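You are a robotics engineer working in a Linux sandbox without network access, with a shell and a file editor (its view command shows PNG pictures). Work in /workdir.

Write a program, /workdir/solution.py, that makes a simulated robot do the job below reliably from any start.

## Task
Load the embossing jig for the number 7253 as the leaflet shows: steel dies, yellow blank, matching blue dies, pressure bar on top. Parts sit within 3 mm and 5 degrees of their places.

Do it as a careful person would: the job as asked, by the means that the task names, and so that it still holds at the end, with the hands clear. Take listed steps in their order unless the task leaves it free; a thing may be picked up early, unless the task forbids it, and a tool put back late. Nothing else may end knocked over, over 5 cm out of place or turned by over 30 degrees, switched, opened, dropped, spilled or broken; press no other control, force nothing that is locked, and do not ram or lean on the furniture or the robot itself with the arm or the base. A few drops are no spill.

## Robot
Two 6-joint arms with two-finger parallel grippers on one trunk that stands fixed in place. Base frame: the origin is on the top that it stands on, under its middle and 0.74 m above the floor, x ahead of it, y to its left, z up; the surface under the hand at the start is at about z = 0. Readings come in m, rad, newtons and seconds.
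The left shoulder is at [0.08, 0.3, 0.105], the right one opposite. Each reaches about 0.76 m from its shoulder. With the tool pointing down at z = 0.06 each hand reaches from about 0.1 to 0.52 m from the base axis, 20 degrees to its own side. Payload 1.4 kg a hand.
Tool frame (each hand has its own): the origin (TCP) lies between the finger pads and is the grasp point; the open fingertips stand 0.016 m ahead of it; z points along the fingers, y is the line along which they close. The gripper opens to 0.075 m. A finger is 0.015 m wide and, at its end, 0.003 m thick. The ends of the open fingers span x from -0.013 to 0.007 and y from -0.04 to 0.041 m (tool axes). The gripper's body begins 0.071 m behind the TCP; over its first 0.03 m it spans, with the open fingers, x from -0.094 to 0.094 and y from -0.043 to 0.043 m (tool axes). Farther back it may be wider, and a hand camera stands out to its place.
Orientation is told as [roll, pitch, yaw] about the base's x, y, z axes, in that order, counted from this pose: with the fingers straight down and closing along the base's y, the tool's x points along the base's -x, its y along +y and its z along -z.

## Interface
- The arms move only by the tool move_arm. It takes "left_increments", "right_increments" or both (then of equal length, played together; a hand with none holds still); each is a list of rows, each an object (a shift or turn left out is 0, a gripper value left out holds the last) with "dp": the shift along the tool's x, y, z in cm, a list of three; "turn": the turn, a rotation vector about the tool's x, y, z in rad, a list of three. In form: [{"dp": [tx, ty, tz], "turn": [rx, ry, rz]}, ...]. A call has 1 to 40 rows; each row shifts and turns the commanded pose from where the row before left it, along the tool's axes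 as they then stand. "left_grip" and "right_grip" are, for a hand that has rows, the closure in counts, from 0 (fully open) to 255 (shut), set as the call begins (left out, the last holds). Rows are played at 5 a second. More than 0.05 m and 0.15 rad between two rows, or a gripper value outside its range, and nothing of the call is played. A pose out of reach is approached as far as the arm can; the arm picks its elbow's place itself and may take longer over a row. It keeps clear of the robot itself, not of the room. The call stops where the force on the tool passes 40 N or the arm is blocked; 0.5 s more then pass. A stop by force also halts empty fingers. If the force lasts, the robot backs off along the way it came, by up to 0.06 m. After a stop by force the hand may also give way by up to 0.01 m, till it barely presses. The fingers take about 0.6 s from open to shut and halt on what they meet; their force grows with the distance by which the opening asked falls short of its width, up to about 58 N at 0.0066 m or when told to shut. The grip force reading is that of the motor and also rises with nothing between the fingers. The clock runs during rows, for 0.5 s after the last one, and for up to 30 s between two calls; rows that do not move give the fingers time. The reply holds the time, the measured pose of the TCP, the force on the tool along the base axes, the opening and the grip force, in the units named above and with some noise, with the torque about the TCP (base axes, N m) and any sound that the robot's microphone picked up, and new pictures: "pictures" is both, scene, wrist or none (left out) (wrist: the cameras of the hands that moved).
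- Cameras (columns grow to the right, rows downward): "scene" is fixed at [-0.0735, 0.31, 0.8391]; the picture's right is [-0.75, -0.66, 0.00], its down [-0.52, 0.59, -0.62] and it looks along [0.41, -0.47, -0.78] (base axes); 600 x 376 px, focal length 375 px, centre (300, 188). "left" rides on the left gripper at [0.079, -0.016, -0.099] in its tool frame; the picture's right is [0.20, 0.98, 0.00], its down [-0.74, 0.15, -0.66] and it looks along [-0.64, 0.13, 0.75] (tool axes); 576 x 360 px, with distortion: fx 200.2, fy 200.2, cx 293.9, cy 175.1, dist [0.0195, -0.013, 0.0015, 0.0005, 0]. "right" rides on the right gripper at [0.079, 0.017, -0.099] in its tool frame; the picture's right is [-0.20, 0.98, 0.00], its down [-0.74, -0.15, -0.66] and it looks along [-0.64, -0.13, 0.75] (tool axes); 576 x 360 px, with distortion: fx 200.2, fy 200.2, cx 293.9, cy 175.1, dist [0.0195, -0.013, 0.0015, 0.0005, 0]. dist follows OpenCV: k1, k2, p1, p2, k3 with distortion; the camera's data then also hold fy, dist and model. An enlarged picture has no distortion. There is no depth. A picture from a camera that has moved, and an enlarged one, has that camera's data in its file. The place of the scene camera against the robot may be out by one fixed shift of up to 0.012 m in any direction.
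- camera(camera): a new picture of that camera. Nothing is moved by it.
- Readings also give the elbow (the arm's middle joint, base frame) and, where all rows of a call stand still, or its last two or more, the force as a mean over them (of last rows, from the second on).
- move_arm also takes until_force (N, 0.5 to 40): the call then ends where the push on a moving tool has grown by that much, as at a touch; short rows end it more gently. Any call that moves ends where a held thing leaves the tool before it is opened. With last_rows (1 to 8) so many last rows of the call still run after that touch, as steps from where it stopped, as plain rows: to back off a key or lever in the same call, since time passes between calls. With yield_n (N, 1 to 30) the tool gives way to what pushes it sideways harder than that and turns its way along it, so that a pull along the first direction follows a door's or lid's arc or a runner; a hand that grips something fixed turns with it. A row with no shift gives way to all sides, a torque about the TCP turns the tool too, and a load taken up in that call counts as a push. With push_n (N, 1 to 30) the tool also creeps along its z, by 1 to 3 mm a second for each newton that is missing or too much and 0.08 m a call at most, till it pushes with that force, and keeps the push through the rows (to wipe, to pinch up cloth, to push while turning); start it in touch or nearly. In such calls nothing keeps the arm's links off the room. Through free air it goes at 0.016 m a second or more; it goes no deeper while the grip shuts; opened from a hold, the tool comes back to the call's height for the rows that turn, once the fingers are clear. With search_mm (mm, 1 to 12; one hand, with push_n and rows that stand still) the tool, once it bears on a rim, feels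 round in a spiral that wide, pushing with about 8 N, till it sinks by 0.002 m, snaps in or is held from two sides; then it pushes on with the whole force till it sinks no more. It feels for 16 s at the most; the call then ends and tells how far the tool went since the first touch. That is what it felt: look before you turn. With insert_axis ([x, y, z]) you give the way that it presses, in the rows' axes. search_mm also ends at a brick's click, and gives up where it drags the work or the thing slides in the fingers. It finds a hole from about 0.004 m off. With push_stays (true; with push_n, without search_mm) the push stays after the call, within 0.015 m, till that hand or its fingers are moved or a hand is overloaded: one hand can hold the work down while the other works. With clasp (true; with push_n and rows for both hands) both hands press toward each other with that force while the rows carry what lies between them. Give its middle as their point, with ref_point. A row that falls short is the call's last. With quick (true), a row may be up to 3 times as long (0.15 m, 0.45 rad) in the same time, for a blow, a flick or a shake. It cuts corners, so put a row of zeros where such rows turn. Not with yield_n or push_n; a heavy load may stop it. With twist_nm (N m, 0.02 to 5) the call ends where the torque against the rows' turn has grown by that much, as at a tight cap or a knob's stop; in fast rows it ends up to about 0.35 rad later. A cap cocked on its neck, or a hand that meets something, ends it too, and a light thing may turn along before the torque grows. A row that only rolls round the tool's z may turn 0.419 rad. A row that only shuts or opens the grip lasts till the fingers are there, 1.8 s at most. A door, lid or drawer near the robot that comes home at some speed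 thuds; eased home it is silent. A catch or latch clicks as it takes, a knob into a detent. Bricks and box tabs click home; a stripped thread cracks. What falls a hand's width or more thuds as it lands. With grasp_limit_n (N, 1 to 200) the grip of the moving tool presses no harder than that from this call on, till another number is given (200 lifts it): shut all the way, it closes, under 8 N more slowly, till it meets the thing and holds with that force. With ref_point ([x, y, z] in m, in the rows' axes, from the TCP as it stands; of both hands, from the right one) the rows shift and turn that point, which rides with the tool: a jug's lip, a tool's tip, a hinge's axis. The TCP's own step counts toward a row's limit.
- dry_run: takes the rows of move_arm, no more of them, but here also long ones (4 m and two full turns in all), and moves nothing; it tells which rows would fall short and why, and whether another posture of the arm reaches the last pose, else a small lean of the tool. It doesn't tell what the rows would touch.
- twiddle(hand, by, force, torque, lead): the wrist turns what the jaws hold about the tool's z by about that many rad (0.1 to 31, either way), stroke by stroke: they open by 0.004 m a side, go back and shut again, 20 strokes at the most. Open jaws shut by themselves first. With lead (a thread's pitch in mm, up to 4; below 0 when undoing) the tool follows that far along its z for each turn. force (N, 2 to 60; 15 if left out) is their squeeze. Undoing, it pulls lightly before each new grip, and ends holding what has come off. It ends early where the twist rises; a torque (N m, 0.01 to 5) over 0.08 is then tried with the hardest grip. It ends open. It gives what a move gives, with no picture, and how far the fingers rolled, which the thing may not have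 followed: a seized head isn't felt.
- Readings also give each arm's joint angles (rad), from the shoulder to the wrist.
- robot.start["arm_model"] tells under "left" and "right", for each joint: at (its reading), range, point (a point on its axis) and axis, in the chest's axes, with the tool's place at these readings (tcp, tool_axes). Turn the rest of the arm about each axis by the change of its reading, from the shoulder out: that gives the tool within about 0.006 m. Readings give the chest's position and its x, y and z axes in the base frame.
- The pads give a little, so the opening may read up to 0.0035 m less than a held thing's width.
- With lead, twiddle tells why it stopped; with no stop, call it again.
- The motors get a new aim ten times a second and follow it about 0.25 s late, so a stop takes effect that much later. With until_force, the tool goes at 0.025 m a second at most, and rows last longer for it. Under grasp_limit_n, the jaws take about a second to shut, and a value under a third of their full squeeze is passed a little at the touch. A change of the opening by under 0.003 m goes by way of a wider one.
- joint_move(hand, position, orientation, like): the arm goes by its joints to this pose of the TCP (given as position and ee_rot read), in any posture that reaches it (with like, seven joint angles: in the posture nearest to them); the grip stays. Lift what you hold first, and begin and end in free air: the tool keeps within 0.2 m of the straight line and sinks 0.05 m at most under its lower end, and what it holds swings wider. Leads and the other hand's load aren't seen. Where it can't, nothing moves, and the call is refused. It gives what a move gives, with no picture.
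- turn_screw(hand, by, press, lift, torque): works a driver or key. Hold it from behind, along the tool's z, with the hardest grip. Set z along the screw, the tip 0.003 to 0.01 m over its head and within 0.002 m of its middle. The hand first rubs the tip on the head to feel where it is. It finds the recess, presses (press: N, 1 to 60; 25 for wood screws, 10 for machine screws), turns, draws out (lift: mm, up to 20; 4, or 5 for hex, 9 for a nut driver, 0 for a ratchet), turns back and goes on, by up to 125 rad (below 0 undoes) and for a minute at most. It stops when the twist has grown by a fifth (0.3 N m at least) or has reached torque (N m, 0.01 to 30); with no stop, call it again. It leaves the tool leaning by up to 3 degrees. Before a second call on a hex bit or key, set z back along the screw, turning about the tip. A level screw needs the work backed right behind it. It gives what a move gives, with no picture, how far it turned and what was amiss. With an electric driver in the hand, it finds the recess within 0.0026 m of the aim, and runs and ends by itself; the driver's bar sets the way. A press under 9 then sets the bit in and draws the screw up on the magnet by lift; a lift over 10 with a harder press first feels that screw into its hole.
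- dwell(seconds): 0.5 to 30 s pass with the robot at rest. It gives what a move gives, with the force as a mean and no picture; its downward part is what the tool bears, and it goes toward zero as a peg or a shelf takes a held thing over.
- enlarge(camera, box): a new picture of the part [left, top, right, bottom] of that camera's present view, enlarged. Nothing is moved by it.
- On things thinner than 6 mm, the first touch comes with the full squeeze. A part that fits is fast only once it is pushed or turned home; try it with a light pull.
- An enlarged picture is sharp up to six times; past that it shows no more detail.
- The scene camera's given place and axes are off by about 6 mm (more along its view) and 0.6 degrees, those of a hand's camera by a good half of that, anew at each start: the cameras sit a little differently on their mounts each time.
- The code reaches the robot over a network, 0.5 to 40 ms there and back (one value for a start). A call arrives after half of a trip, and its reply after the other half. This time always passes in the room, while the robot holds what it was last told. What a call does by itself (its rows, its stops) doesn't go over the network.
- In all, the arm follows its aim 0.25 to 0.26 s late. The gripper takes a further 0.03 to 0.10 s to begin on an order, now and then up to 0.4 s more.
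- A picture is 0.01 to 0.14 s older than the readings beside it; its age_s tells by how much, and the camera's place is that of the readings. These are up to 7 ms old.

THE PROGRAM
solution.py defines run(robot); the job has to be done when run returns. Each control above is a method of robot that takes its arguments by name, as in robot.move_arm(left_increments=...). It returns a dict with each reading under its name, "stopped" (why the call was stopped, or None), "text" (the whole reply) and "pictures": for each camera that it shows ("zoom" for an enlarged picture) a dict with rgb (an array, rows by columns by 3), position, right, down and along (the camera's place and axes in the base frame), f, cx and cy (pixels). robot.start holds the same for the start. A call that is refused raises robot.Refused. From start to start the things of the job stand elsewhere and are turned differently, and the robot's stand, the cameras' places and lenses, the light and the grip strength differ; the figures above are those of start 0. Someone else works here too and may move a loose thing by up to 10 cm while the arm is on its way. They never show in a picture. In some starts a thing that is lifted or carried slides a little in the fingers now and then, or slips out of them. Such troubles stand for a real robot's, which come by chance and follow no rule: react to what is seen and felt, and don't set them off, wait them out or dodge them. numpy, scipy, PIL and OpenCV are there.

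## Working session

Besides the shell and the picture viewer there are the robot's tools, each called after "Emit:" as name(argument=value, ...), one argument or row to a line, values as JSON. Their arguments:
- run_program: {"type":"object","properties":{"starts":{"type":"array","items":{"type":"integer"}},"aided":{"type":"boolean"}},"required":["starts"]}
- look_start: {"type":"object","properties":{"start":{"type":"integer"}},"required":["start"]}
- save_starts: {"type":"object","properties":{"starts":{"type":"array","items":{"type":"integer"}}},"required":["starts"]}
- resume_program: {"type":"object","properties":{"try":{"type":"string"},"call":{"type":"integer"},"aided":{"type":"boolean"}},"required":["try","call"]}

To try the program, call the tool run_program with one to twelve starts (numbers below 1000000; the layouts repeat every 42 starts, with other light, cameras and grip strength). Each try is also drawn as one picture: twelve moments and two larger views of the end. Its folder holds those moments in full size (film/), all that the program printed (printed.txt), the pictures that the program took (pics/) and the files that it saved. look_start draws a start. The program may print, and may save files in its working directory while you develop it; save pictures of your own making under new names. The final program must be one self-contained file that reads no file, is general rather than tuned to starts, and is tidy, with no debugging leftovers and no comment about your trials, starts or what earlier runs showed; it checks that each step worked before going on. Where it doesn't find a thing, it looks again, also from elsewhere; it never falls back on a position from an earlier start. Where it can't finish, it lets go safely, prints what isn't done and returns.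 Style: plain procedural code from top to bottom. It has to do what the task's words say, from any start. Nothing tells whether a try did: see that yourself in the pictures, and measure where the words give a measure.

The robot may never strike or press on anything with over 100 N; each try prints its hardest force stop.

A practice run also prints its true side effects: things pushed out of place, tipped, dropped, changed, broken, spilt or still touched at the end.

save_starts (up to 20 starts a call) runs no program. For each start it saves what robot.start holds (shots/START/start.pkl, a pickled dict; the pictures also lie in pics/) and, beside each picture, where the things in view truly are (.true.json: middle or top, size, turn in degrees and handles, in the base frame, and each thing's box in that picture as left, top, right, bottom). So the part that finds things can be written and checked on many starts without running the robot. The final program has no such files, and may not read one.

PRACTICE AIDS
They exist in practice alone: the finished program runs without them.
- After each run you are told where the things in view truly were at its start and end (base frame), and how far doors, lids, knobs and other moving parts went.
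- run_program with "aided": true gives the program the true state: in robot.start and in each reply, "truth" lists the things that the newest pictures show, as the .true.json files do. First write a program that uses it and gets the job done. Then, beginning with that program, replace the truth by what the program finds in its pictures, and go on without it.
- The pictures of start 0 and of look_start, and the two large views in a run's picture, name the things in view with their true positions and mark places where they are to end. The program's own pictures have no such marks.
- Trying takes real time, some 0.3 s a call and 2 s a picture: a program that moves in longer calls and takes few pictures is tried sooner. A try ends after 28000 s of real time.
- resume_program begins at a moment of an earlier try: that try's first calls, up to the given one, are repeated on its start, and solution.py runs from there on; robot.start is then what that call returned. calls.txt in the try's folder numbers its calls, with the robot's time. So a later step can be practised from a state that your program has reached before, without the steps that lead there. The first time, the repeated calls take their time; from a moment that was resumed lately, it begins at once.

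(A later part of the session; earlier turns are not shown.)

Emit:
run_program(
  starts=[63,70,84,88,91,94,95,99,100,104,109,110],
  aided=true,
)

```text
start 63: the program ran to its end; ended at 1153 s after 935 calls; force stops 0; side effects: none; picture: runs/049_start63/film.png
truly, at the start (base frame, m): embossing jig middle [0.327, 0.209, 0.036], turned -152.0 degrees; plate blank middle [0.578, 0.203, 0.019], turned -142.0 degrees; pressure bar middle [0.408, -0.01, 0.007], turned -163.0 degrees; steel die middle [0.739, 0.216, 0.008], turned 90.0 degrees; steel die middle [0.435, 0.403, 0.008], turned -164.0 degrees; steel die middle [0.536, 0.295, 0.008], turned 102.0 degrees; steel die middle [0.686, 0.456, 0.008], turned 116.0 degrees; nylon die middle [0.075, 0.049, 0.007], turned -124.0 degrees; nylon die middle [0.145, -0.211, 0.007], turned 83.0 degrees; nylon die middle [0.208, 0.04, 0.007], turned 33.0 degrees; nylon die middle [0.1, 0.139, 0.007], turned 59.0 degrees; reflective tape roll middle [0.255, -0.339, 0.013], turned 135.0 degrees; reflective tape roll middle [0.361, -0.375, 0.013], turned 135.0 degrees; reflective tape roll middle [0.449, -0.315, 0.013], turned 135.0 degrees; reflective tape roll middle [0.269, -0.453, 0.013], turned 135.0 degrees; reflective tape roll middle [0.17, -0.41, 0.013], turned 135.0 degrees
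truly, at the end (base frame, m): embossing jig middle [0.327, 0.209, 0.036], turned -152.0 degrees; plate blank middle [0.328, 0.209, 0.037], turned -152.0 degrees; pressure bar middle [0.327, 0.208, 0.059], turned -152.0 degrees; steel die middle [0.394, 0.244, 0.029], turned -152.0 degrees; steel die middle [0.35, 0.22, 0.029], turned -152.0 degrees; steel die middle [0.305, 0.197, 0.029], turned -152.0 degrees; steel die middle [0.261, 0.173, 0.029], turned -152.0 degrees; nylon die middle [0.394, 0.244, 0.045], turned -152.0 degrees; nylon die middle [0.35, 0.22, 0.045], turned -152.0 degrees; nylon die middle [0.305, 0.197, 0.045], turned -152.0 degrees; nylon die middle [0.261, 0.174, 0.045], turned -152.0 degrees; reflective tape roll middle [0.17, -0.41, 0.013], turned 135.0 degrees; reflective tape roll middle [0.269, -0.453, 0.013], turned 135.0 degrees; reflective tape roll middle [0.255, -0.339, 0.013], turned 135.0 degrees; reflective tape roll middle [0.361, -0.375, 0.013], turned 135.0 degrees; reflective tape roll middle [0.449, -0.315, 0.013], turned 135.0 degrees
[85] No hand can take the steel 7 where it lies.
[108] The steel 7 does not lie where it was seen.
[270] The steel 7 does not sit in its place.
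[299] The left arm was stopped: stopped in row 11 (left hand): the held thing left the tool; the commanded pose is now the measured one.
[300] The steel 2 has slipped out of the fingers.
[935] The jig is loaded.

start 70: the program ran to its end; ended at 960 s after 807 calls; force stops 0; side effects: none; picture: runs/049_start70/film.png
truly, at the start (base frame, m): embossing jig middle [0.22, -0.086, 0.036], turned 147.0 degrees; plate blank middle [0.53, 0.077, 0.019], turned -93.0 degrees; pressure bar middle [0.543, -0.29, 0.007], turned -88.0 degrees; steel die middle [0.317, 0.227, 0.008], turned 4.0 degrees; steel die middle [0.169, 0.168, 0.008], turned 60.0 degrees; steel die middle [0.162, 0.076, 0.008], turned -83.0 degrees; steel die middle [0.418, -0.007, 0.008], turned -27.0 degrees; nylon die middle [0.2, -0.265, 0.007], turned -84.0 degrees; nylon die middle [0.456, -0.317, 0.007], turned 101.0 degrees; nylon die middle [0.315, -0.329, 0.007], turned 19.0 degrees; nylon die middle [0.447, -0.103, 0.007], turned 12.0 degrees; reflective tape roll middle [0.61, 0.38, 0.013], turned -180.0 degrees; wooden batten middle [0.53, 0.077, 0.009], turned -93.0 degrees; reflective tape roll middle [0.62, 0.5, 0.013], turned -180.0 degrees; reflective tape roll middle [0.71, 0.33, 0.013], turned 180.0 degrees; embossing leaflet middle [0.674, -0.088, 0.133], turned -90.0 degrees
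truly, at the end (base frame, m): embossing jig middle [0.22, -0.086, 0.036], turned 147.0 degrees; plate blank middle [0.221, -0.086, 0.037], turned -32.0 degrees; pressure bar middle [0.22, -0.086, 0.059], turned -33.0 degrees; steel die middle [0.283, -0.126, 0.029], turned 148.0 degrees; steel die middle [0.241, -0.099, 0.029], turned 148.0 degrees; steel die middle [0.199, -0.072, 0.029], turned 147.0 degrees; steel die middle [0.157, -0.046, 0.029], turned 147.0 degrees; nylon die middle [0.283, -0.126, 0.045], turned 147.0 degrees; nylon die middle [0.241, -0.1, 0.045], turned 148.0 degrees; nylon die middle [0.199, -0.072, 0.045], turned 147.0 degrees; nylon die middle [0.157, -0.046, 0.045], turned 147.0 degrees; printing screen middle [0.405, 0.64, 0.01], turned -87.0 degrees
[331] The fingers have not got down beside the blue 7.
[571] The right arm was stopped: stopped in row 8 (right hand): the held thing left the tool; the commanded pose is now the measured one.
[572] The bar has slipped out of the fingers.
[580] The bar does not lie as expected.
[603] The fingers have not got down beside the bar.
[608] The bar does not lie as expected.
[611] The bar does not lie as expected.
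[633] The fingers have missed the bar.
[638] The bar does not lie as expected.
[641] The bar does not lie as expected.
[644] The bar does not lie as expected.
[649] The bar does not lie where it was seen.
[659] The bar does not lie as expected.
[662] The bar does not lie as expected.
[665] The bar does not lie as expected.
[668] The bar does not lie as expected.
[671] The bar does not lie as expected.
[696] The fingers have missed the bar.
[700] The bar does not lie as expected.
[704] The bar does not lie where it was seen.
[807] The jig is loaded.

start 84: the program ran to its end; ended at 749 s after 633 calls; force stops 0; side effects: none; picture: runs/049_start84/film.png
truly, at the start (base frame, m): embossing jig middle [0.249, -0.104, 0.036], turned -140.0 degrees; plate blank middle [0.518, 0.061, 0.019], turned -85.0 degrees; pressure bar middle [0.486, -0.231, 0.007], turned 119.0 degrees; steel die middle [0.383, 0.083, 0.008], turned -63.0 degrees; steel die middle [0.26, 0.234, 0.008], turned -21.0 degrees; steel die middle [0.291, 0.092, 0.008], turned -133.0 degrees; nylon die middle [0.187, -0.326, 0.007], turned 47.0 degrees; nylon die middle [0.515, -0.419, 0.007], turned 105.0 degrees; nylon die middle [0.298, -0.462, 0.007], turned 147.0 degrees; nylon die middle [0.194, -0.415, 0.007], turned 76.0 degrees; reflective tape roll middle [0.61, 0.33, 0.013], turned -180.0 degrees; wooden batten middle [0.518, 0.061, 0.009], turned -85.0 degrees; reflective tape roll middle [0.62, 0.45, 0.013], turned -180.0 degrees; printing screen middle [0.405, 0.59, 0.01], turned -87.0 degrees; reflective tape roll middle [0.71, 0.28, 0.013], turned 180.0 degrees; reflective tape roll middle [0.72, 0.4, 0.013], turned -180.0 degrees
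truly, at the end (base frame, m): embossing jig middle [0.249, -0.104, 0.036], turned -139.0 degrees; plate blank middle [0.249, -0.105, 0.037], turned -140.0 degrees; pressure bar middle [0.249, -0.104, 0.059], turned -139.0 degrees; steel die middle [0.306, -0.055, 0.029], turned -139.0 degrees; steel die middle [0.268, -0.088, 0.029], turned -140.0 degrees; steel die middle [0.23, -0.121, 0.029], turned -140.0 degrees; steel die middle [0.192, -0.152, 0.029], turned -139.0 degrees; nylon die middle [0.306, -0.055, 0.045], turned -139.0 degrees; nylon die middle [0.268, -0.088, 0.045], turned -140.0 degrees; nylon die middle [0.23, -0.12, 0.045], turned -139.0 degrees; nylon die middle [0.192, -0.153, 0.045], turned -139.0 degrees; printing screen middle [0.405, 0.59, 0.01], turned -87.0 degrees
[633] The jig is loaded.

start 88: the program ran to its end; ended at 690 s after 615 calls; force stops 0; side effects: none; picture: runs/049_start88/film.png
truly, at the start (base frame, m): embossing jig middle [0.265, -0.329, 0.036], turned 75.0 degrees; plate blank middle [0.466, -0.223, 0.019], turned -106.0 degrees; pressure bar middle [0.449, -0.552, 0.007], turned -91.0 degrees; steel die middle [0.555, -0.055, 0.008], turned 148.0 degrees; steel die middle [0.385, 0.062, 0.008], turned -155.0 degrees; steel die middle [0.163, -0.101, 0.008], turned -152.0 degrees; steel die middle [0.356, -0.05, 0.008], turned 83.0 degrees; nylon die middle [0.539, -0.624, 0.007], turned 55.0 degrees; nylon die middle [0.11, -0.495, 0.007], turned 128.0 degrees; nylon die middle [0.532, -0.395, 0.007], turned 96.0 degrees; nylon die middle [0.368, -0.758, 0.007], turned -10.0 degrees; printing screen middle [0.405, 0.39, 0.01], turned -87.0 degrees; wooden batten middle [0.466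, -0.223, 0.009], turned -106.0 degrees; reflective tape roll middle [0.62, 0.25, 0.013], turned -180.0 degrees; embossing leaflet middle [0.679, -0.33, 0.133], turned -90.0 degrees; reflective tape roll middle [0.61, 0.13, 0.013], turned -180.0 degrees
truly, at the end (base frame, m): embossing jig middle [0.265, -0.329, 0.036], turned 75.0 degrees; plate blank middle [0.265, -0.328, 0.037], turned -105.0 degrees; pressure bar middle [0.265, -0.329, 0.059], turned 75.0 degrees; steel die middle [0.246, -0.401, 0.029], turned 75.0 degrees; steel die middle [0.258, -0.353, 0.029], turned 75.0 degrees; steel die middle [0.272, -0.305, 0.029], turned 75.0 degrees; steel die middle [0.284, -0.257, 0.029], turned 75.0 degrees; nylon die middle [0.246, -0.401, 0.045], turned 75.0 degrees; nylon die middle [0.259, -0.353, 0.045], turned 75.0 degrees; nylon die middle [0.271, -0.305, 0.045], turned 75.0 degrees; nylon die middle [0.284, -0.256, 0.045], turned 75.0 degrees; printing screen middle [0.405, 0.39, 0.01], turned -87.0 degrees; wooden batten middle [0.466, -0.223, 0.009], turned -106.0 degrees
[615] The jig is loaded.

start 91: the program ran to its end; ended at 711 s after 615 calls; force stops 0; side effects: none; picture: runs/049_start91/film.png
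truly, at the start (base frame, m): embossing jig middle [0.239, -0.156, 0.036], turned -88.0 degrees; plate blank middle [0.463, 0.089, 0.019], turned -79.0 degrees; pressure bar middle [0.474, -0.305, 0.007], turned 111.0 degrees; steel die middle [0.369, -0.056, 0.008], turned -95.0 degrees; steel die middle [0.276, 0.293, 0.008], turned 9.0 degrees; steel die middle [0.363, -0.26, 0.008], turned -131.0 degrees; steel die middle [0.544, 0.015, 0.008], turned -12.0 degrees; nylon die middle [0.423, -0.517, 0.007], turned -110.0 degrees; nylon die middle [0.314, -0.378, 0.007], turned -161.0 degrees; nylon die middle [0.354, -0.123, 0.007], turned -78.0 degrees; nylon die middle [0.222, -0.409, 0.007], turned -28.0 degrees; reflective tape roll middle [0.61, 0.33, 0.013], turned -180.0 degrees; wooden batten middle [0.463, 0.089, 0.009], turned -79.0 degrees; reflective tape roll middle [0.62, 0.45, 0.013], turned -180.0 degrees; printing screen middle [0.405, 0.59, 0.01], turned -87.0 degrees; embossing leaflet middle [0.679, -0.13, 0.133], turned -90.0 degrees
truly, at the end (base frame, m): embossing jig middle [0.239, -0.156, 0.036], turned -88.0 degrees; plate blank middle [0.239, -0.157, 0.037], turned -89.0 degrees; pressure bar middle [0.239, -0.156, 0.059], turned -88.0 degrees; steel die middle [0.236, -0.081, 0.029], turned -88.0 degrees; steel die middle [0.238, -0.131, 0.029], turned -89.0 degrees; steel die middle [0.24, -0.181, 0.029], turned -88.0 degrees; steel die middle [0.242, -0.231, 0.029], turned -89.0 degrees; nylon die middle [0.236, -0.081, 0.045], turned -88.0 degrees; nylon die middle [0.238, -0.131, 0.045], turned -88.0 degrees; nylon die middle [0.24, -0.181, 0.045], turned -88.0 degrees; nylon die middle [0.241, -0.231, 0.045], turned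 -88.0 degrees; printing screen middle [0.405, 0.59, 0.01], turned -87.0 degrees
[304] The blank does not lie as expected.
[615] The jig is loaded.

start 94: the program ran to its end; ended at 864 s after 774 calls; force stops 0; side effects: none; picture: runs/049_start94/film.png
truly, at the start (base frame, m): embossing jig middle [0.301, 0.243, 0.036], turned 73.0 degrees; plate blank middle [0.539, 0.086, 0.019], turned -132.0 degrees; pressure bar middle [0.261, -0.113, 0.007], turned 41.0 degrees; steel die middle [0.492, 0.393, 0.008], turned 133.0 degrees; steel die middle [0.529, 0.228, 0.008], turned -59.0 degrees; steel die middle [0.356, 0.497, 0.008], turned 120.0 degrees; steel die middle [0.688, 0.311, 0.008], turned 76.0 degrees; nylon die middle [0.408, 0.088, 0.007], turned 47.0 degrees; nylon die middle [0.135, 0.09, 0.007], turned 60.0 degrees; nylon die middle [0.119, -0.14, 0.007], turned 104.0 degrees; nylon die middle [0.214, 0.006, 0.007], turned 107.0 degrees; reflective tape roll middle [0.255, -0.339, 0.013], turned 135.0 degrees; reflective tape roll middle [0.361, -0.375, 0.013], turned 135.0 degrees; reflective tape roll middle [0.449, -0.315, 0.013], turned 135.0 degrees; reflective tape roll middle [0.269, -0.453, 0.013], turned 135.0 degrees; reflective tape roll middle [0.17, -0.41, 0.013], turned 135.0 degrees
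truly, at the end (base frame, m): embossing jig middle [0.301, 0.243, 0.036], turned 73.0 degrees; plate blank middle [0.302, 0.243, 0.037], turned -107.0 degrees; pressure bar middle [0.301, 0.242, 0.059], turned -107.0 degrees; steel die middle [0.279, 0.171, 0.029], turned 73.0 degrees; steel die middle [0.293, 0.219, 0.029], turned 73.0 degrees; steel die middle [0.308, 0.267, 0.029], turned 73.0 degrees; steel die middle [0.322, 0.315, 0.029], turned 73.0 degrees; nylon die middle [0.279, 0.171, 0.045], turned 73.0 degrees; nylon die middle [0.293, 0.219, 0.045], turned 73.0 degrees; nylon die middle [0.308, 0.266, 0.045], turned 73.0 degrees; nylon die middle [0.322, 0.314, 0.045], turned 73.0 degrees; reflective tape roll middle [0.17, -0.41, 0.013], turned 135.0 degrees; reflective tape roll middle [0.269, -0.453, 0.013], turned 135.0 degrees; reflective tape roll middle [0.255, -0.339, 0.013], turned 135.0 degrees; reflective tape roll middle [0.361, -0.375, 0.013], turned 135.0 degrees
[208] The left arm was stopped: stopped in row 11 (left hand): the held thing left the tool; the commanded pose is now the measured one.
[209] The steel 5 has slipped out of the fingers.
[244] The steel 5 does not lie where it was seen.
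[266] The left arm was stopped: stopped in row 14 (left hand): the held thing left the tool; the commanded pose is now the measured one.
[267] The steel 5 has slipped out of the fingers.
[556] The fingers have not got down beside the blue 5.
[616] The left arm was stopped: stopped in row 11 (left hand): the held thing left the tool; the commanded pose is now the measured one.
[617] The blue 3 has slipped out of the fingers.
[774] The jig is loaded.

start 95: the program ran to its end; ended at 905 s after 737 calls; force stops 0; side effects: none; picture: runs/049_start95/film.png
truly, at the start (base frame, m): embossing jig middle [0.457, 0.219, 0.036], turned 48.0 degrees; plate blank middle [0.515, 0.126, 0.019], turned -139.0 degrees; pressure bar middle [0.308, -0.045, 0.007], turned -102.0 degrees; steel die middle [0.252, 0.273, 0.008], turned -147.0 degrees; steel die middle [0.378, 0.299, 0.008], turned 129.0 degrees; steel die middle [0.732, 0.216, 0.008], turned 52.0 degrees; steel die middle [0.284, 0.395, 0.008], turned -32.0 degrees; nylon die middle [0.092, 0.078, 0.007], turned -32.0 degrees; nylon die middle [0.203, -0.216, 0.007], turned -115.0 degrees; nylon die middle [0.266, 0.095, 0.007], turned -86.0 degrees; nylon die middle [0.202, 0.039, 0.007], turned -114.0 degrees; reflective tape roll middle [0.255, -0.339, 0.013], turned 135.0 degrees; reflective tape roll middle [0.361, -0.375, 0.013], turned 135.0 degrees; reflective tape roll middle [0.449, -0.315, 0.013], turned 135.0 degrees; reflective tape roll middle [0.269, -0.453, 0.013], turned 135.0 degrees; reflective tape roll middle [0.17, -0.41, 0.013], turned 135.0 degrees
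truly, at the end (base frame, m): embossing jig middle [0.457, 0.219, 0.036], turned 48.0 degrees; plate blank middle [0.458, 0.219, 0.037], turned -132.0 degrees; pressure bar middle [0.456, 0.219, 0.059], turned 48.0 degrees; steel die middle [0.407, 0.164, 0.029], turned 48.0 degrees; steel die middle [0.44, 0.201, 0.029], turned 48.0 degrees; steel die middle [0.474, 0.238, 0.029], turned 48.0 degrees; steel die middle [0.508, 0.275, 0.029], turned 48.0 degrees; nylon die middle [0.406, 0.164, 0.045], turned 48.0 degrees; nylon die middle [0.44, 0.201, 0.045], turned 48.0 degrees; nylon die middle [0.473, 0.238, 0.045], turned 48.0 degrees; nylon die middle [0.507, 0.275, 0.045], turned 48.0 degrees; reflective tape roll middle [0.17, -0.41, 0.013], turned 135.0 degrees; reflective tape roll middle [0.269, -0.453, 0.013], turned 135.0 degrees; reflective tape roll middle [0.361, -0.375, 0.013], turned 135.0 degrees; reflective tape roll middle [0.449, -0.315, 0.013], turned 135.0 degrees
[196] No hand can take the steel 5 where it lies.
[737] The jig is loaded.

start 99: the program ran to its end; ended at 825 s after 800 calls; force stops 1, the hardest at 40 N; side effects: none; picture: runs/049_start99/film.png
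truly, at the start (base frame, m): embossing jig middle [0.289, -0.162, 0.036], turned -167.0 degrees; plate blank middle [0.538, -0.055, 0.019], turned -88.0 degrees; pressure bar middle [0.467, -0.254, 0.007], turned -90.0 degrees; steel die middle [0.364, 0.197, 0.008], turned -34.0 degrees; steel die middle [0.151, 0.117, 0.008], turned 124.0 degrees; steel die middle [0.198, 0.007, 0.008], turned 32.0 degrees; steel die middle [0.398, -0.028, 0.008], turned 76.0 degrees; nylon die middle [0.52, -0.33, 0.007], turned 164.0 degrees; nylon die middle [0.299, -0.425, 0.007], turned 106.0 degrees; nylon die middle [0.386, -0.52, 0.007], turned -158.0 degrees; nylon die middle [0.332, -0.331, 0.007], turned -140.0 degrees; reflective tape roll middle [0.61, 0.33, 0.013], turned -180.0 degrees; reflective tape roll middle [0.62, 0.45, 0.013], turned -180.0 degrees; wooden batten middle [0.538, -0.055, 0.009], turned -88.0 degrees; printing screen middle [0.405, 0.59, 0.01], turned -87.0 degrees; embossing leaflet middle [0.679, -0.13, 0.133], turned -90.0 degrees
truly, at the end (base frame, m): embossing jig middle [0.289, -0.162, 0.036], turned -167.0 degrees; plate blank middle [0.289, -0.162, 0.037], turned 13.0 degrees; pressure bar middle [0.288, -0.162, 0.059], turned -166.0 degrees; steel die middle [0.362, -0.144, 0.029], turned -166.0 degrees; steel die middle [0.313, -0.156, 0.029], turned -167.0 degrees; steel die middle [0.265, -0.168, 0.029], turned -167.0 degrees; steel die middle [0.216, -0.179, 0.029], turned -166.0 degrees; nylon die middle [0.362, -0.145, 0.045], turned -167.0 degrees; nylon die middle [0.313, -0.156, 0.045], turned -166.0 degrees; nylon die middle [0.265, -0.168, 0.045], turned -167.0 degrees; nylon die middle [0.216, -0.179, 0.045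], turned -166.0 degrees; printing screen middle [0.405, 0.59, 0.01], turned -87.0 degrees
[167] The steel 7 does not find its way over the pins.
[241] The steel 7 does not find its way over the pins.
[321] The steel 7 does not find its way over the pins.
[744] The right arm was stopped: stopped in row 15 (right hand): the force on the tool passed its limit at 40 n (the readings are from after the stop); the commanded pose is now the measured one.
[800] The jig is loaded.

start 100: the program ran to its end; ended at 733 s after 666 calls; force stops 0; side effects: none; picture: runs/049_start100/film.png
truly, at the start (base frame, m): embossing jig middle [0.336, -0.131, 0.036], turned -45.0 degrees; plate blank middle [0.325, 0.1, 0.019], turned -41.0 degrees; pressure bar middle [0.539, -0.101, 0.007], turned -40.0 degrees; steel die middle [0.188, 0.213, 0.008], turned 12.0 degrees; steel die middle [0.174, 0.013, 0.008], turned -49.0 degrees; steel die middle [0.1, 0.046, 0.008], turned 81.0 degrees; steel die middle [0.361, -0.033, 0.008], turned -129.0 degrees; nylon die middle [0.373, -0.311, 0.007], turned 63.0 degrees; nylon die middle [0.269, -0.303, 0.007], turned -151.0 degrees; nylon die middle [0.569, -0.246, 0.007], turned 93.0 degrees; nylon die middle [0.394, -0.438, 0.007], turned -12.0 degrees; reflective tape roll middle [0.198, 0.382, 0.013], turned -135.0 degrees; reflective tape roll middle [0.304, 0.417, 0.013], turned -135.0 degrees; embossing leaflet middle [0.531, 0.114, 0.133], turned -46.0 degrees; reflective tape roll middle [0.226, 0.509, 0.013], turned -135.0 degrees; reflective tape roll middle [0.12, 0.474, 0.013], turned -135.0 degrees
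truly, at the end (base frame, m): embossing jig middle [0.336, -0.131, 0.036], turned -45.0 degrees; plate blank middle [0.337, -0.131, 0.037], turned 135.0 degrees; pressure bar middle [0.336, -0.131, 0.059], turned -45.0 degrees; steel die middle [0.283, -0.078, 0.029], turned -45.0 degrees; steel die middle [0.318, -0.113, 0.029], turned -45.0 degrees; steel die middle [0.354, -0.149, 0.029], turned -45.0 degrees; steel die middle [0.389, -0.184, 0.029], turned -45.0 degrees; nylon die middle [0.283, -0.077, 0.045], turned -45.0 degrees; nylon die middle [0.319, -0.113, 0.045], turned -45.0 degrees; nylon die middle [0.353, -0.148, 0.045], turned -45.0 degrees; nylon die middle [0.389, -0.184, 0.045], turned -45.0 degrees; reflective tape roll middle [0.12, 0.474, 0.013], turned -135.0 degrees; reflective tape roll middle [0.198, 0.382, 0.013], turned -135.0 degrees; reflective tape roll middle [0.226, 0.509, 0.013], turned -135.0 degrees; reflective tape roll middle [0.304, 0.417, 0.013], turned -135.0 degrees; wooden batten middle [0.325, 0.1, 0.009], turned -41.0 degrees
[666] The jig is loaded.

start 104: the program ran to its end; ended at 833 s after 723 calls; force stops 0; side effects: none; picture: runs/049_start104/film.png
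truly, at the start (base frame, m): embossing jig middle [0.345, -0.03, 0.036], turned -90.0 degrees; plate blank middle [0.485, 0.13, 0.019], turned -90.0 degrees; pressure bar middle [0.465, -0.186, 0.007], turned -105.0 degrees; steel die middle [0.194, 0.012, 0.008], turned -78.0 degrees; steel die middle [0.297, 0.264, 0.008], turned 40.0 degrees; steel die middle [0.43, 0.117, 0.008], turned -172.0 degrees; steel die middle [0.224, 0.368, 0.008], turned -111.0 degrees; nylon die middle [0.181, -0.276, 0.007], turned -113.0 degrees; nylon die middle [0.321, -0.452, 0.007], turned 0.0 degrees; nylon die middle [0.203, -0.117, 0.007], turned -161.0 degrees; nylon die middle [0.34, -0.308, 0.007], turned -150.0 degrees; wooden batten middle [0.485, 0.13, 0.009], turned -90.0 degrees; reflective tape roll middle [0.61, 0.43, 0.013], turned -180.0 degrees; reflective tape roll middle [0.62, -0.46, 0.013], turned 180.0 degrees; reflective tape roll middle [0.71, 0.38, 0.013], turned 180.0 degrees; reflective tape roll middle [0.62, 0.55, 0.013], turned -180.0 degrees
truly, at the end (base frame, m): embossing jig middle [0.345, -0.03, 0.036], turned -90.0 degrees; plate blank middle [0.345, -0.031, 0.037], turned -90.0 degrees; pressure bar middle [0.345, -0.03, 0.059], turned -90.0 degrees; steel die middle [0.345, 0.045, 0.029], turned -90.0 degrees; steel die middle [0.345, -0.005, 0.029], turned -90.0 degrees; steel die middle [0.345, -0.055, 0.029], turned -90.0 degrees; nylon die middle [0.345, 0.045, 0.045], turned -90.0 degrees; nylon die middle [0.345, -0.005, 0.045], turned -90.0 degrees; nylon die middle [0.345, -0.055, 0.045], turned -90.0 degrees; nylon die middle [0.345, -0.105, 0.045], turned -90.0 degrees; printing screen middle [0.405, 0.69, 0.01], turned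 -87.0 degrees
[723] The jig is loaded.

start 109: the program ran to its end; ended at 894 s after 787 calls; force stops 0; side effects: none; picture: runs/049_start109/film.png
truly, at the start (base frame, m): embossing jig middle [0.345, -0.03, 0.036], turned -90.0 degrees; plate blank middle [0.517, 0.068, 0.019], turned -87.0 degrees; pressure bar middle [0.513, -0.227, 0.007], turned -106.0 degrees; steel die middle [0.463, 0.281, 0.008], turned -106.0 degrees; steel die middle [0.436, 0.079, 0.008], turned -166.0 degrees; steel die middle [0.196, 0.286, 0.008], turned 10.0 degrees; steel die middle [0.18, 0.056, 0.008], turned 176.0 degrees; nylon die middle [0.221, -0.252, 0.007], turned 139.0 degrees; nylon die middle [0.17, -0.074, 0.007], turned -115.0 degrees; nylon die middle [0.144, -0.342, 0.007], turned 8.0 degrees; nylon die middle [0.333, -0.366, 0.007], turned 37.0 degrees; reflective tape roll middle [0.61, 0.43, 0.013], turned -180.0 degrees; wooden batten middle [0.517, 0.068, 0.009], turned -87.0 degrees; reflective tape roll middle [0.62, -0.46, 0.013], turned 180.0 degrees; reflective tape roll middle [0.71, 0.38, 0.013], turned 180.0 degrees; reflective tape roll middle [0.62, 0.55, 0.013], turned -180.0 degrees
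truly, at the end (base frame, m): embossing jig middle [0.345, -0.03, 0.036], turned -90.0 degrees; plate blank middle [0.344, -0.031, 0.037], turned -90.0 degrees; pressure bar middle [0.345, -0.03, 0.059], turned -90.0 degrees; steel die middle [0.345, 0.045, 0.029], turned -90.0 degrees; steel die middle [0.345, -0.005, 0.029], turned -90.0 degrees; steel die middle [0.345, -0.055, 0.029], turned -90.0 degrees; steel die middle [0.345, -0.105, 0.029], turned -90.0 degrees; nylon die middle [0.345, 0.045, 0.045], turned -90.0 degrees; nylon die middle [0.345, -0.005, 0.045], turned -90.0 degrees; nylon die middle [0.345, -0.055, 0.045], turned -90.0 degrees; nylon die middle [0.345, -0.105, 0.045], turned -90.0 degrees; printing screen middle [0.405, 0.69, 0.01], turned -87.0 degrees
[412] The right arm was stopped: stopped in row 15 (right hand): the held thing left the tool; the commanded pose is now the measured one.
[413] The blue 7 has slipped out of the fingers.
[787] The jig is loaded.

start 110: the program ran to its end; ended at 872 s after 750 calls; force stops 0; side effects: none; picture: runs/049_start110/film.png
truly, at the start (base frame, m): embossing jig middle [0.298, -0.149, 0.036], turned -47.0 degrees; plate blank middle [0.346, 0.086, 0.019], turned -44.0 degrees; pressure bar middle [0.555, -0.101, 0.007], turned -34.0 degrees; steel die middle [0.12, 0.146, 0.008], turned 115.0 degrees; steel die middle [0.33, -0.03, 0.008], turned 135.0 degrees; steel die middle [0.428, -0.113, 0.008], turned -106.0 degrees; steel die middle [0.228, 0.189, 0.008], turned -48.0 degrees; nylon die middle [0.225, -0.252, 0.007], turned 29.0 degrees; nylon die middle [0.605, -0.418, 0.007], turned 61.0 degrees; nylon die middle [0.497, -0.316, 0.007],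 turned -112.0 degrees; nylon die middle [0.411, -0.402, 0.007], turned -137.0 degrees; reflective tape roll middle [0.304, 0.417, 0.013], turned -135.0 degrees; reflective tape roll middle [0.198, 0.382, 0.013], turned -135.0 degrees; wooden batten middle [0.346, 0.086, 0.009], turned -44.0 degrees; reflective tape roll middle [0.226, 0.509, 0.013], turned -135.0 degrees; reflective tape roll middle [0.12, 0.474, 0.013], turned -135.0 degrees
truly, at the end (base frame, m): embossing jig middle [0.298, -0.149, 0.036], turned -47.0 degrees; plate blank middle [0.299, -0.149, 0.037], turned -46.0 degrees; pressure bar middle [0.297, -0.149, 0.059], turned -47.0 degrees; steel die middle [0.28, -0.131, 0.029], turned -47.0 degrees; steel die middle [0.315, -0.167, 0.029], turned -47.0 degrees; steel die middle [0.35, -0.204, 0.029], turned -47.0 degrees; nylon die middle [0.246, -0.095, 0.045], turned -46.0 degrees; nylon die middle [0.281, -0.131, 0.045], turned -46.0 degrees; nylon die middle [0.315, -0.167, 0.045], turned -46.0 degrees; nylon die middle [0.35, -0.204, 0.045], turned -47.0 degrees; reflective tape roll middle [0.12, 0.474, 0.013], turned -135.0 degrees; reflective tape roll middle [0.198, 0.382, 0.013], turned -135.0 degrees; reflective tape roll middle [0.226, 0.509, 0.013], turned -135.0 degrees; reflective tape roll middle [0.127, 0.58, 0.013], turned -135.0 degrees; reflective tape roll middle [0.304, 0.417, 0.013], turned -135.0 degrees; printing screen middle [-0.131, 0.421, 0.01], turned -42.0 degrees
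[194] The fingers have not got down beside the steel 2.
[382] The blank does not lie as expected.
[487] The blue 2 does not lie where it was seen.
[496] The blue 2 does not lie where it was seen.
[750] The jig is loaded.
```

```bash
cd /workdir/dev; cp -r src src_v11; sed -n '/LOAD bar/,$p' ../runs/049_start70/dbg.txt | cut -c1-190
```

```text
[542  812] === LOAD bar call 542
[543  812] GRASP bar right cost 8.4 span 18 z-axis [  8.6  57.4 -81.5] at [ 542.9 -291.4    0. ] r[-0. -0.] y1.7
[546  822]  sight [ 541.3 -293.8    3.9] r[-0. -0.] y1.8 TRUE[543 -290 z0 y-88 t0] tool [-2.9 33.  86.9] q0.94
[548  826]  sight [ 541.2 -294.6    2.6] r[-0. -0.] y1.8 TRUE[543 -290 z0 y-88 t0] tool [-1.  -4.9 56.3] q0.94
[552  830]  sight [ 541.9 -294.6    2.2] r[-0. -0.] y1.8 TRUE[543 -290 z0 y-88 t0] tool [-3.4 -6.9 35.6] q0.99
[557  835]  sight [ 541.7 -294.7    1.3] r[-0. -0.] y1.9 TRUE[543 -290 z0 y-88 t0] tool [ 0.5 -7.1 25.1] q0.93
[560  839]  sight [ 542.  -294.1   -1.5] r[-0. -0.] y2.2 TRUE[543 -290 z0 y-88 t0] tool [-0.4 -7.9 23.5] q0.98
[563  842]  sight [ 542.  -294.2   -1.1] r[-0. -0.] y2.1 TRUE[543 -290 z0 y-88 t0] tool [-0.6 -8.  18.6] q0.99
[568  853]  held [-7.6 -0.8 25. ] n [ 57.   0. -82.] True w17.6
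[570  857]  anchor right  [ 0.4  5.3 19. ] [-0.  -0.8  0.6  0.5  1.8 -0.1] travel
[571  861] MOVE stopped in row 8 (right hand): the held thing left the tool; the commanded pose is now the measured one ['stopped in row 8 (right hand): the held thing left the tool; the com
[571  861] !! The right arm was stopped: stopped in row 8 (right hand): the held thing left the tool; the commanded pose is now the measured one.
[572  863] !! The bar has slipped out of the fingers.
[573  863]  anchor right  [-50.2  59.1   9.6] [0. 0. 0. 0. 0. 0.] lift
[577  876]  NEAR right bar [ 513.9 -330.1   51.2] r[-2.7 56.7] y2.7 tilt 82 TRUE[540 -301 z0 y-87 t0] q0.99
[578  877] GRASP bar right cost 0.4 span 14 z-axis [ 98.5 -17.4  -0. ] at [ 513.9 -330.1   51.2] r[-2.7 56.7] y2.7
[580  882]  sight [ 527.3 -293.1   58.8] r[-2.8 56.7] y-3.6 TRUE[540 -301 z0 y-87 t0] tool [-79.   65.   -3.4] q0.70
[580  882] !! The bar does not lie as expected.
[581  882] GRASP bar right cost 0.4 span 14 z-axis [98.5 17.4  0. ] at [ 527.3 -293.1   58.8] r[-2.8 56.7] y-3.6
[584  893]  sight [ 516.3 -312.7   51.5] r[-2.5 56.7] y-0.3 TRUE[540 -301 z0 y-87 t0] tool [-93.8 -75.7 -12.4] q0.67
[586  897]  sight [ 520.1 -312.4   48.5] r[-2.8 56.6] y0.0 TRUE[540 -301 z0 y-87 t0] tool [-55.9  -0.1   4.9] q0.72
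[590  901]  sight [ 520.7 -312.2   46.2] r[-2.7 56.5] y-1.7 TRUE[540 -301 z0 y-87 t0] tool [-46.8  -0.1   7.1] q0.72
[598  909]  sight [ 521.8 -311.4   38.2] r[-2.5 56.3] y-0.1 TRUE[540 -301 z0 y-87 t0] tool [-21.   -1.1   6. ] q0.73
[600  911]  sight [ 525.6 -346.4   30.5] r[-2.6 56.8] y-1.1 TRUE[540 -301 z0 y-87 t0] tool [-21.4  35.2   3.6] q0.83
[603  915]  sight [ 527.8 -343.7   25.6] r[-2.5 57.2] y-3.0 TRUE[540 -301 z0 y-87 t0] tool [-20.8   0.2   5.1] q0.85
[603  915] !! The fingers have not got down beside the bar.
[605  920] GRASP bar right cost 1.5 span 14 z-axis [ 94.  -34.2  -0. ] at [ 527.8 -343.7   25.6] r[-2.5 57.2] y-3.0
[608  928]  sight [ 525.5 -305.5   38.3] r[-2.8 57.1] y-18.4 TRUE[540 -301 z0 y-87 t0] tool [-68.9  74.2 -33.3] q0.90
[608  929] !! The bar does not lie as expected.
[609  929] GRASP bar right cost 1.5 span 14 z-axis [100.   0.   0.] at [ 525.5 -305.5   38.3] r[-2.8 57.1] y-18.4
[611  933]  sight [ 525.8 -263.3   40.3] r[-2.6 57.2] y176.6 TRUE[540 -301 z0 y-87 t0] tool [-84.8  45.9 -27.1] q0.76
[611  933] !! The bar does not lie as expected.
[612  934] GRASP bar right cost 2.4 span 14 z-axis [ 97.9 -17.4  10.3] at [ 525.8 -263.3   40.3] r[-2.6 57.2] y176.6
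[614  936]  sight [ 524.  -286.3   42.7] r[-2.6 57.2] y-38.9 TRUE[540 -301 z0 y-87 t0] tool [-80.7 113.2 -35.3] q0.71
[616  939]  sight [ 529.9 -290.1   43. ] r[-2.5 57.2] y-2.1 TRUE[540 -301 z0 y-87 t0] tool [-53.5   8.3  -1.1] q0.80
[619  942]  sight [ 531.9 -290.    40.7] r[-2.5 57.2] y7.9 TRUE[540 -301 z0 y-87 t0] tool [-45.1  -0.1   4.4] q0.80
[626  945]  sight [ 532.5 -290.    33.9] r[-2.6 57.2] y-3.1 TRUE[540 -301 z0 y-87 t0] tool [-21.   -0.2   5.1] q0.80
[629  947]  sight [ 532.8 -290.    32. ] r[-2.7 57.2] y-5.4 TRUE[540 -301 z0 y-87 t0] tool [-15.8  -0.4   5.9] q0.80
[631  948]  sight [ 532.3 -290.    31.6] r[-2.7 57.2] y-5.7 TRUE[540 -301 z0 y-87 t0] tool [-15.5  -1.    6.3] q0.80
[633  950] !! The fingers have missed the bar.
[635  952] GRASP bar right cost 3.2 span 14 z-axis [98.5 17.4  0. ] at [ 532.3 -290.    31.6] r[-2.7 57.2] y-5.7
[636  952]  anchor right  [ 1.7  1.6 -1.5] [ 0.2  0.7 -1.3  0.8 -0.2 -0.1] travel
[638  954]  sight [ 528.3 -298.4   47.7] r[-2.9 57.2] y131.9 TRUE[540 -301 z0 y-87 t0] tool [-66.9  80.8 -20.3] q0.95
[638  954] !! The bar does not lie as expected.
[639  955] GRASP bar right cost 3.5 span 14 z-axis [ 93.5 -34.2   9.8] at [ 528.3 -298.4   47.7] r[-2.9 57.2] y131.9
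[641  957]  sight [ 517.8 -266.1   42.3] r[-2.9 56.8] y-3.5 TRUE[540 -301 z0 y-87 t0] tool [-92.2  71.  -48.2] q0.77
[641  957] !! The bar does not lie as expected.
[642  958] GRASP bar right cost 2.4 span 14 z-axis [ 97.9 -17.4 -10.3] at [ 517.8 -266.1   42.3] r[-2.9 56.8] y-3.5
[644  960]  sight [ 516.1 -300.5   42.9] r[-2.8 56.6] y1.6 TRUE[540 -301 z0 y-87 t0] tool [-94.9 119.7 -64.3] q0.93
[644  960] !! The bar does not lie as expected.
[645  960] GRASP bar right cost 2.8 span 14 z-axis [ 88.3 -46.9  -0. ] at [ 516.1 -300.5   42.9] r[-2.8 56.6] y1.6
[647  963]  sight [ 519.1 -288.9   37.3] r[-3.  56.7] y-1.4 TRUE[540 -301 z0 y-87 t0] tool [-99.4 101.8 -48.5] q0.92
[649  965] !! The bar does not lie where it was seen.
[656  977]  NEAR right bar [ 495.7 -263.3   89.3] r[-2.1 56.4] y-5.5 tilt 80 TRUE[540 -301 z0 y-87 t0] q0.70
[657  977] GRASP bar right cost 0.4 span 14 z-axis [ 98.5 -17.4  -0. ] at [ 495.7 -263.3   89.3] r[-2.1 56.4] y-5.5
[659  980]  sight [ 509.  -280.    68.7] r[-2.6 56.1] y-4.5 TRUE[540 -301 z0 y-87 t0] tool [-119.6  108.3  -40.2] q0.93
[659  980] !! The bar does not lie as expected.
[660  980] GRASP bar right cost 3.5 span 14 z-axis [99.5 -0.  10.5] at [ 509.  -280.    68.7] r[-2.6 56.1] y-4.5
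[662  982]  sight [ 517.8 -248.3   73. ] r[-2.4 56.1] y2.0 TRUE[540 -301 z0 y-87 t0] tool [-83.1  62.5   7. ] q0.72
[662  982] !! The bar does not lie as expected.
[663  983] GRASP bar right cost 3.5 span 14 z-axis [ 99.5   0.  -10.5] at [ 517.8 -248.3   73. ] r[-2.4 56.1] y2.0
[665  985]  sight [ 511.9 -279.9   80.7] r[-2.8 56.1] y-0.1 TRUE[540 -301 z0 y-87 t0] tool [-84.  103.7 -26.2] q0.94
[665  985] !! The bar does not lie as expected.
[666  985] GRASP bar right cost 3.5 span 14 z-axis [ 93.5 -34.2  -9.8] at [ 511.9 -279.9   80.7] r[-2.8 56.1] y-0.1
[668  988]  sight [ 524.7 -272.8   62.2] r[-2.9 57. ] y23.8 TRUE[540 -301 z0 y-87 t0] tool [-99.2 119.1   3.4] q0.76
[668  988] !! The bar does not lie as expected.
[669  989] GRASP bar right cost 4.0 span 14 z-axis [94.  34.2  0. ] at [ 524.7 -272.8   62.2] r[-2.9 57. ] y23.8
[671  992]  sight [ 525.6 -305.3   68.9] r[-2.4 57. ] y24.6 TRUE[540 -301 z0 y-87 t0] tool [-75.6  89.7  -7.1] q1.00
[671  992] !! The bar does not lie as expected.
[672  992] GRASP bar right cost 4.4 span 14 z-axis [ 96.3 -17.4  20.5] at [ 525.6 -305.3   68.9] r[-2.4 57. ] y24.6
[674  994]  sight [ 528.7 -292.    59.2] r[-2.6 56.9] y11.6 TRUE[540 -301 z0 y-87 t0] tool [-83.9  90.4  13. ] q0.74
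[676  996]  sight [ 526.2 -292.2   51.2] r[-2.3 56.9] y-6.2 TRUE[540 -301 z0 y-87 t0] tool [-55.2  -1.8   8.4] q0.73
[680  998]  sight [ 525.5 -292.3   48.4] r[-2.6 56.9] y-6.9 TRUE[540 -301 z0 y-87 t0] tool [-47.5  -0.3   6.4] q0.68
[688 1002]  sight [ 526.3 -293.8   39. ] r[-2.5 56.9] y-4.0 TRUE[540 -301 z0 y-87 t0] tool [-24.7   0.5   6.8] q0.69
[692 1003]  sight [ 526.2 -293.7   35.6] r[-2.3 56.9] y-2.9 TRUE[540 -301 z0 y-87 t0] tool [-15.8   0.1   6.5] q0.64
[694 1004]  sight [ 526.4 -293.8   35.8] r[-2.4 56.9] y-2.8 TRUE[540 -301 z0 y-87 t0] tool [-15.9  -0.3   6.6] q0.69
[696 1006] !! The fingers have missed the bar.
[698 1007] GRASP bar right cost 4.2 span 14 z-axis [ 81.9 -57.4  -0. ] at [ 526.4 -293.8   35.8] r[-2.4 56.9] y-2.8
[700 1010]  sight [ 530.6 -236.2   29.6] r[-2.9 56.8] y-4.5 TRUE[540 -301 z0 y-87 t0] tool [-93.5  86.1  21.8] q0.78
[700 1010] !! The bar does not lie as expected.
[701 1010] GRASP bar right cost 1.5 span 14 z-axis [94.  34.2  0. ] at [ 530.6 -236.2   29.6] r[-2.9 56.8] y-4.5
[704 1015] !! The bar does not lie where it was seen.
[707 1021]  NEAR right bar [ 538.9 -306.    -0.4] r[-0.4 -1.5] y2.6 tilt 2 TRUE[540 -301 z0 y-87 t0] q0.67
[708 1021] GRASP bar right cost 0.4 span 18 z-axis [ -0.  -17.4 -98.5] at [ 538.9 -306.    -0.4] r[-0.4 -1.5] y2.6
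[711 1025]  sight [ 539.1 -299.     2.4] r[0. 0.] y2.9 TRUE[540 -301 z0 y-87 t0] tool [-39.   91.6  95.9] q0.87
[713 1027]  sight [ 539.5 -302.8   -1.3] r[0. 0.] y2.5 TRUE[540 -301 z0 y-87 t0] tool [-0.6  4.2 64.3] q0.99
[719 1030]  sight [ 539.3 -308.2   -4. ] r[0. 0.] y2.3 TRUE[540 -301 z0 y-87 t0] tool [ 0.7  4.6 38.5] q0.97
[724 1032]  sight [ 539.2 -309.4   -4.1] r[0. 0.] y2.2 TRUE[540 -301 z0 y-87 t0] tool [ 0.5  0.2 20.4] q0.95
[726 1033]  sight [ 539.1 -308.7   -4.1] r[0. 0.] y2.3 TRUE[540 -301 z0 y-87 t0] tool [-0.3 -0.8 19.4] q0.95
[731 1038]  held [11.8 -0.3 15.6] n [-17.  -0. -99.] True w17.7
[732 1039]  anchor right  [ 4.2 -1.4 13. ] [-0.1 -1.1 -0.5 -0.   0.1  0.2] travel
[737 1046]  both z [71.2 75.6] rel [-5.9 -8.  26.4] r[-1.1  1.5] y-0.5 q 0.96 0.94 Fz -4 in [ 8.8 -0.4 19.7] TRUE[220 -93 z75 y-33 t2]
[741 1049]  both z [71.4 75.1] rel [-6.1 -8.9 26.3] r[-0.9  1.5] y-0.5 q 0.96 0.96 Fz -4 in [ 7.9 -0.5 20. ] TRUE[220 -93 z75 y-33 t2]
[748 1059]  both z [66.3 64.1] rel [-0.   1.1 18.2] r[0.6 0.1] y0.2 q 0.97 0.99 Fz 5 in [ 7.8 -0.4 19.6] TRUE[215 -83 z71 y-32 t0]
[755 1066]  both z [74.  72.6] rel [-0.2  1.4 26.3] r[0.3 0.2] y0.1 q 0.97 0.95 Fz -4 in [ 8.  -0.4 19.8] TRUE[215 -83 z78 y-32 t1]
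[763 1075]  both z [66.4 64.2] rel [-0.1  0.8 18.3] r[ 0.6 -0.3] y0.0 q 0.95 1.00 Fz 2 in [ 8.  -0.3 19.3] TRUE[215 -83 z71 y-33 t0]
[770 1081]  both z [74.8 74.1] rel [-1.1  2.3 27.5] r[ 0.2 -0.1] y-0.1 q 0.96 0.97 Fz -4 in [ 8.7 -0.4 19.5] TRUE[214 -84 z79 y-33 t1]
[778 1091]  both z [66.4 64.3] rel [ 0.2  3.6 18.4] r[ 0.5 -0.1] y0.4 q 0.97 0.98 Fz 4 in [ 8.6 -0.3 19. ] TRUE[213 -82 z71 y-32 t0]
[785 1097]  both z [73.  72.3] rel [-1.5 -0.5 25.7] r[0.2 0.2] y0.2 q 0.95 0.96 Fz -4 in [ 8.3 -0.4 19.4] TRUE[216 -85 z77 y-32 t1]
[793 1104]  both z [61.  59.8] rel [ 0.3 -4.2 13.4] r[ 0.3 -0.2] y-0.1 q 0.94 0.98 Fz -4 in [ 8.2 -0.3 18.9] TRUE[220 -86 z65 y-33 t0]
[800 1116]  both z [45.5 50.7] rel [ 0.2 -4.3  1.1] r[-1.3  0.3] y-0.2 q 0.93 0.91 Fz -1 in [ 8.  -0.1 17.6] TRUE[220 -86 z51 y-33 t0]
[805 1124] SEATED bar [0.2 0.8 0.1] r[-0.2 -0.6] y-0.1 q0.97 jig [219.9 -85.7   4.4] r[0.1 0.1] y147.2 TRUE[220 -86 z0 y147 t0]
[807 1127] !! The jig is loaded.
[807 1127] end
```

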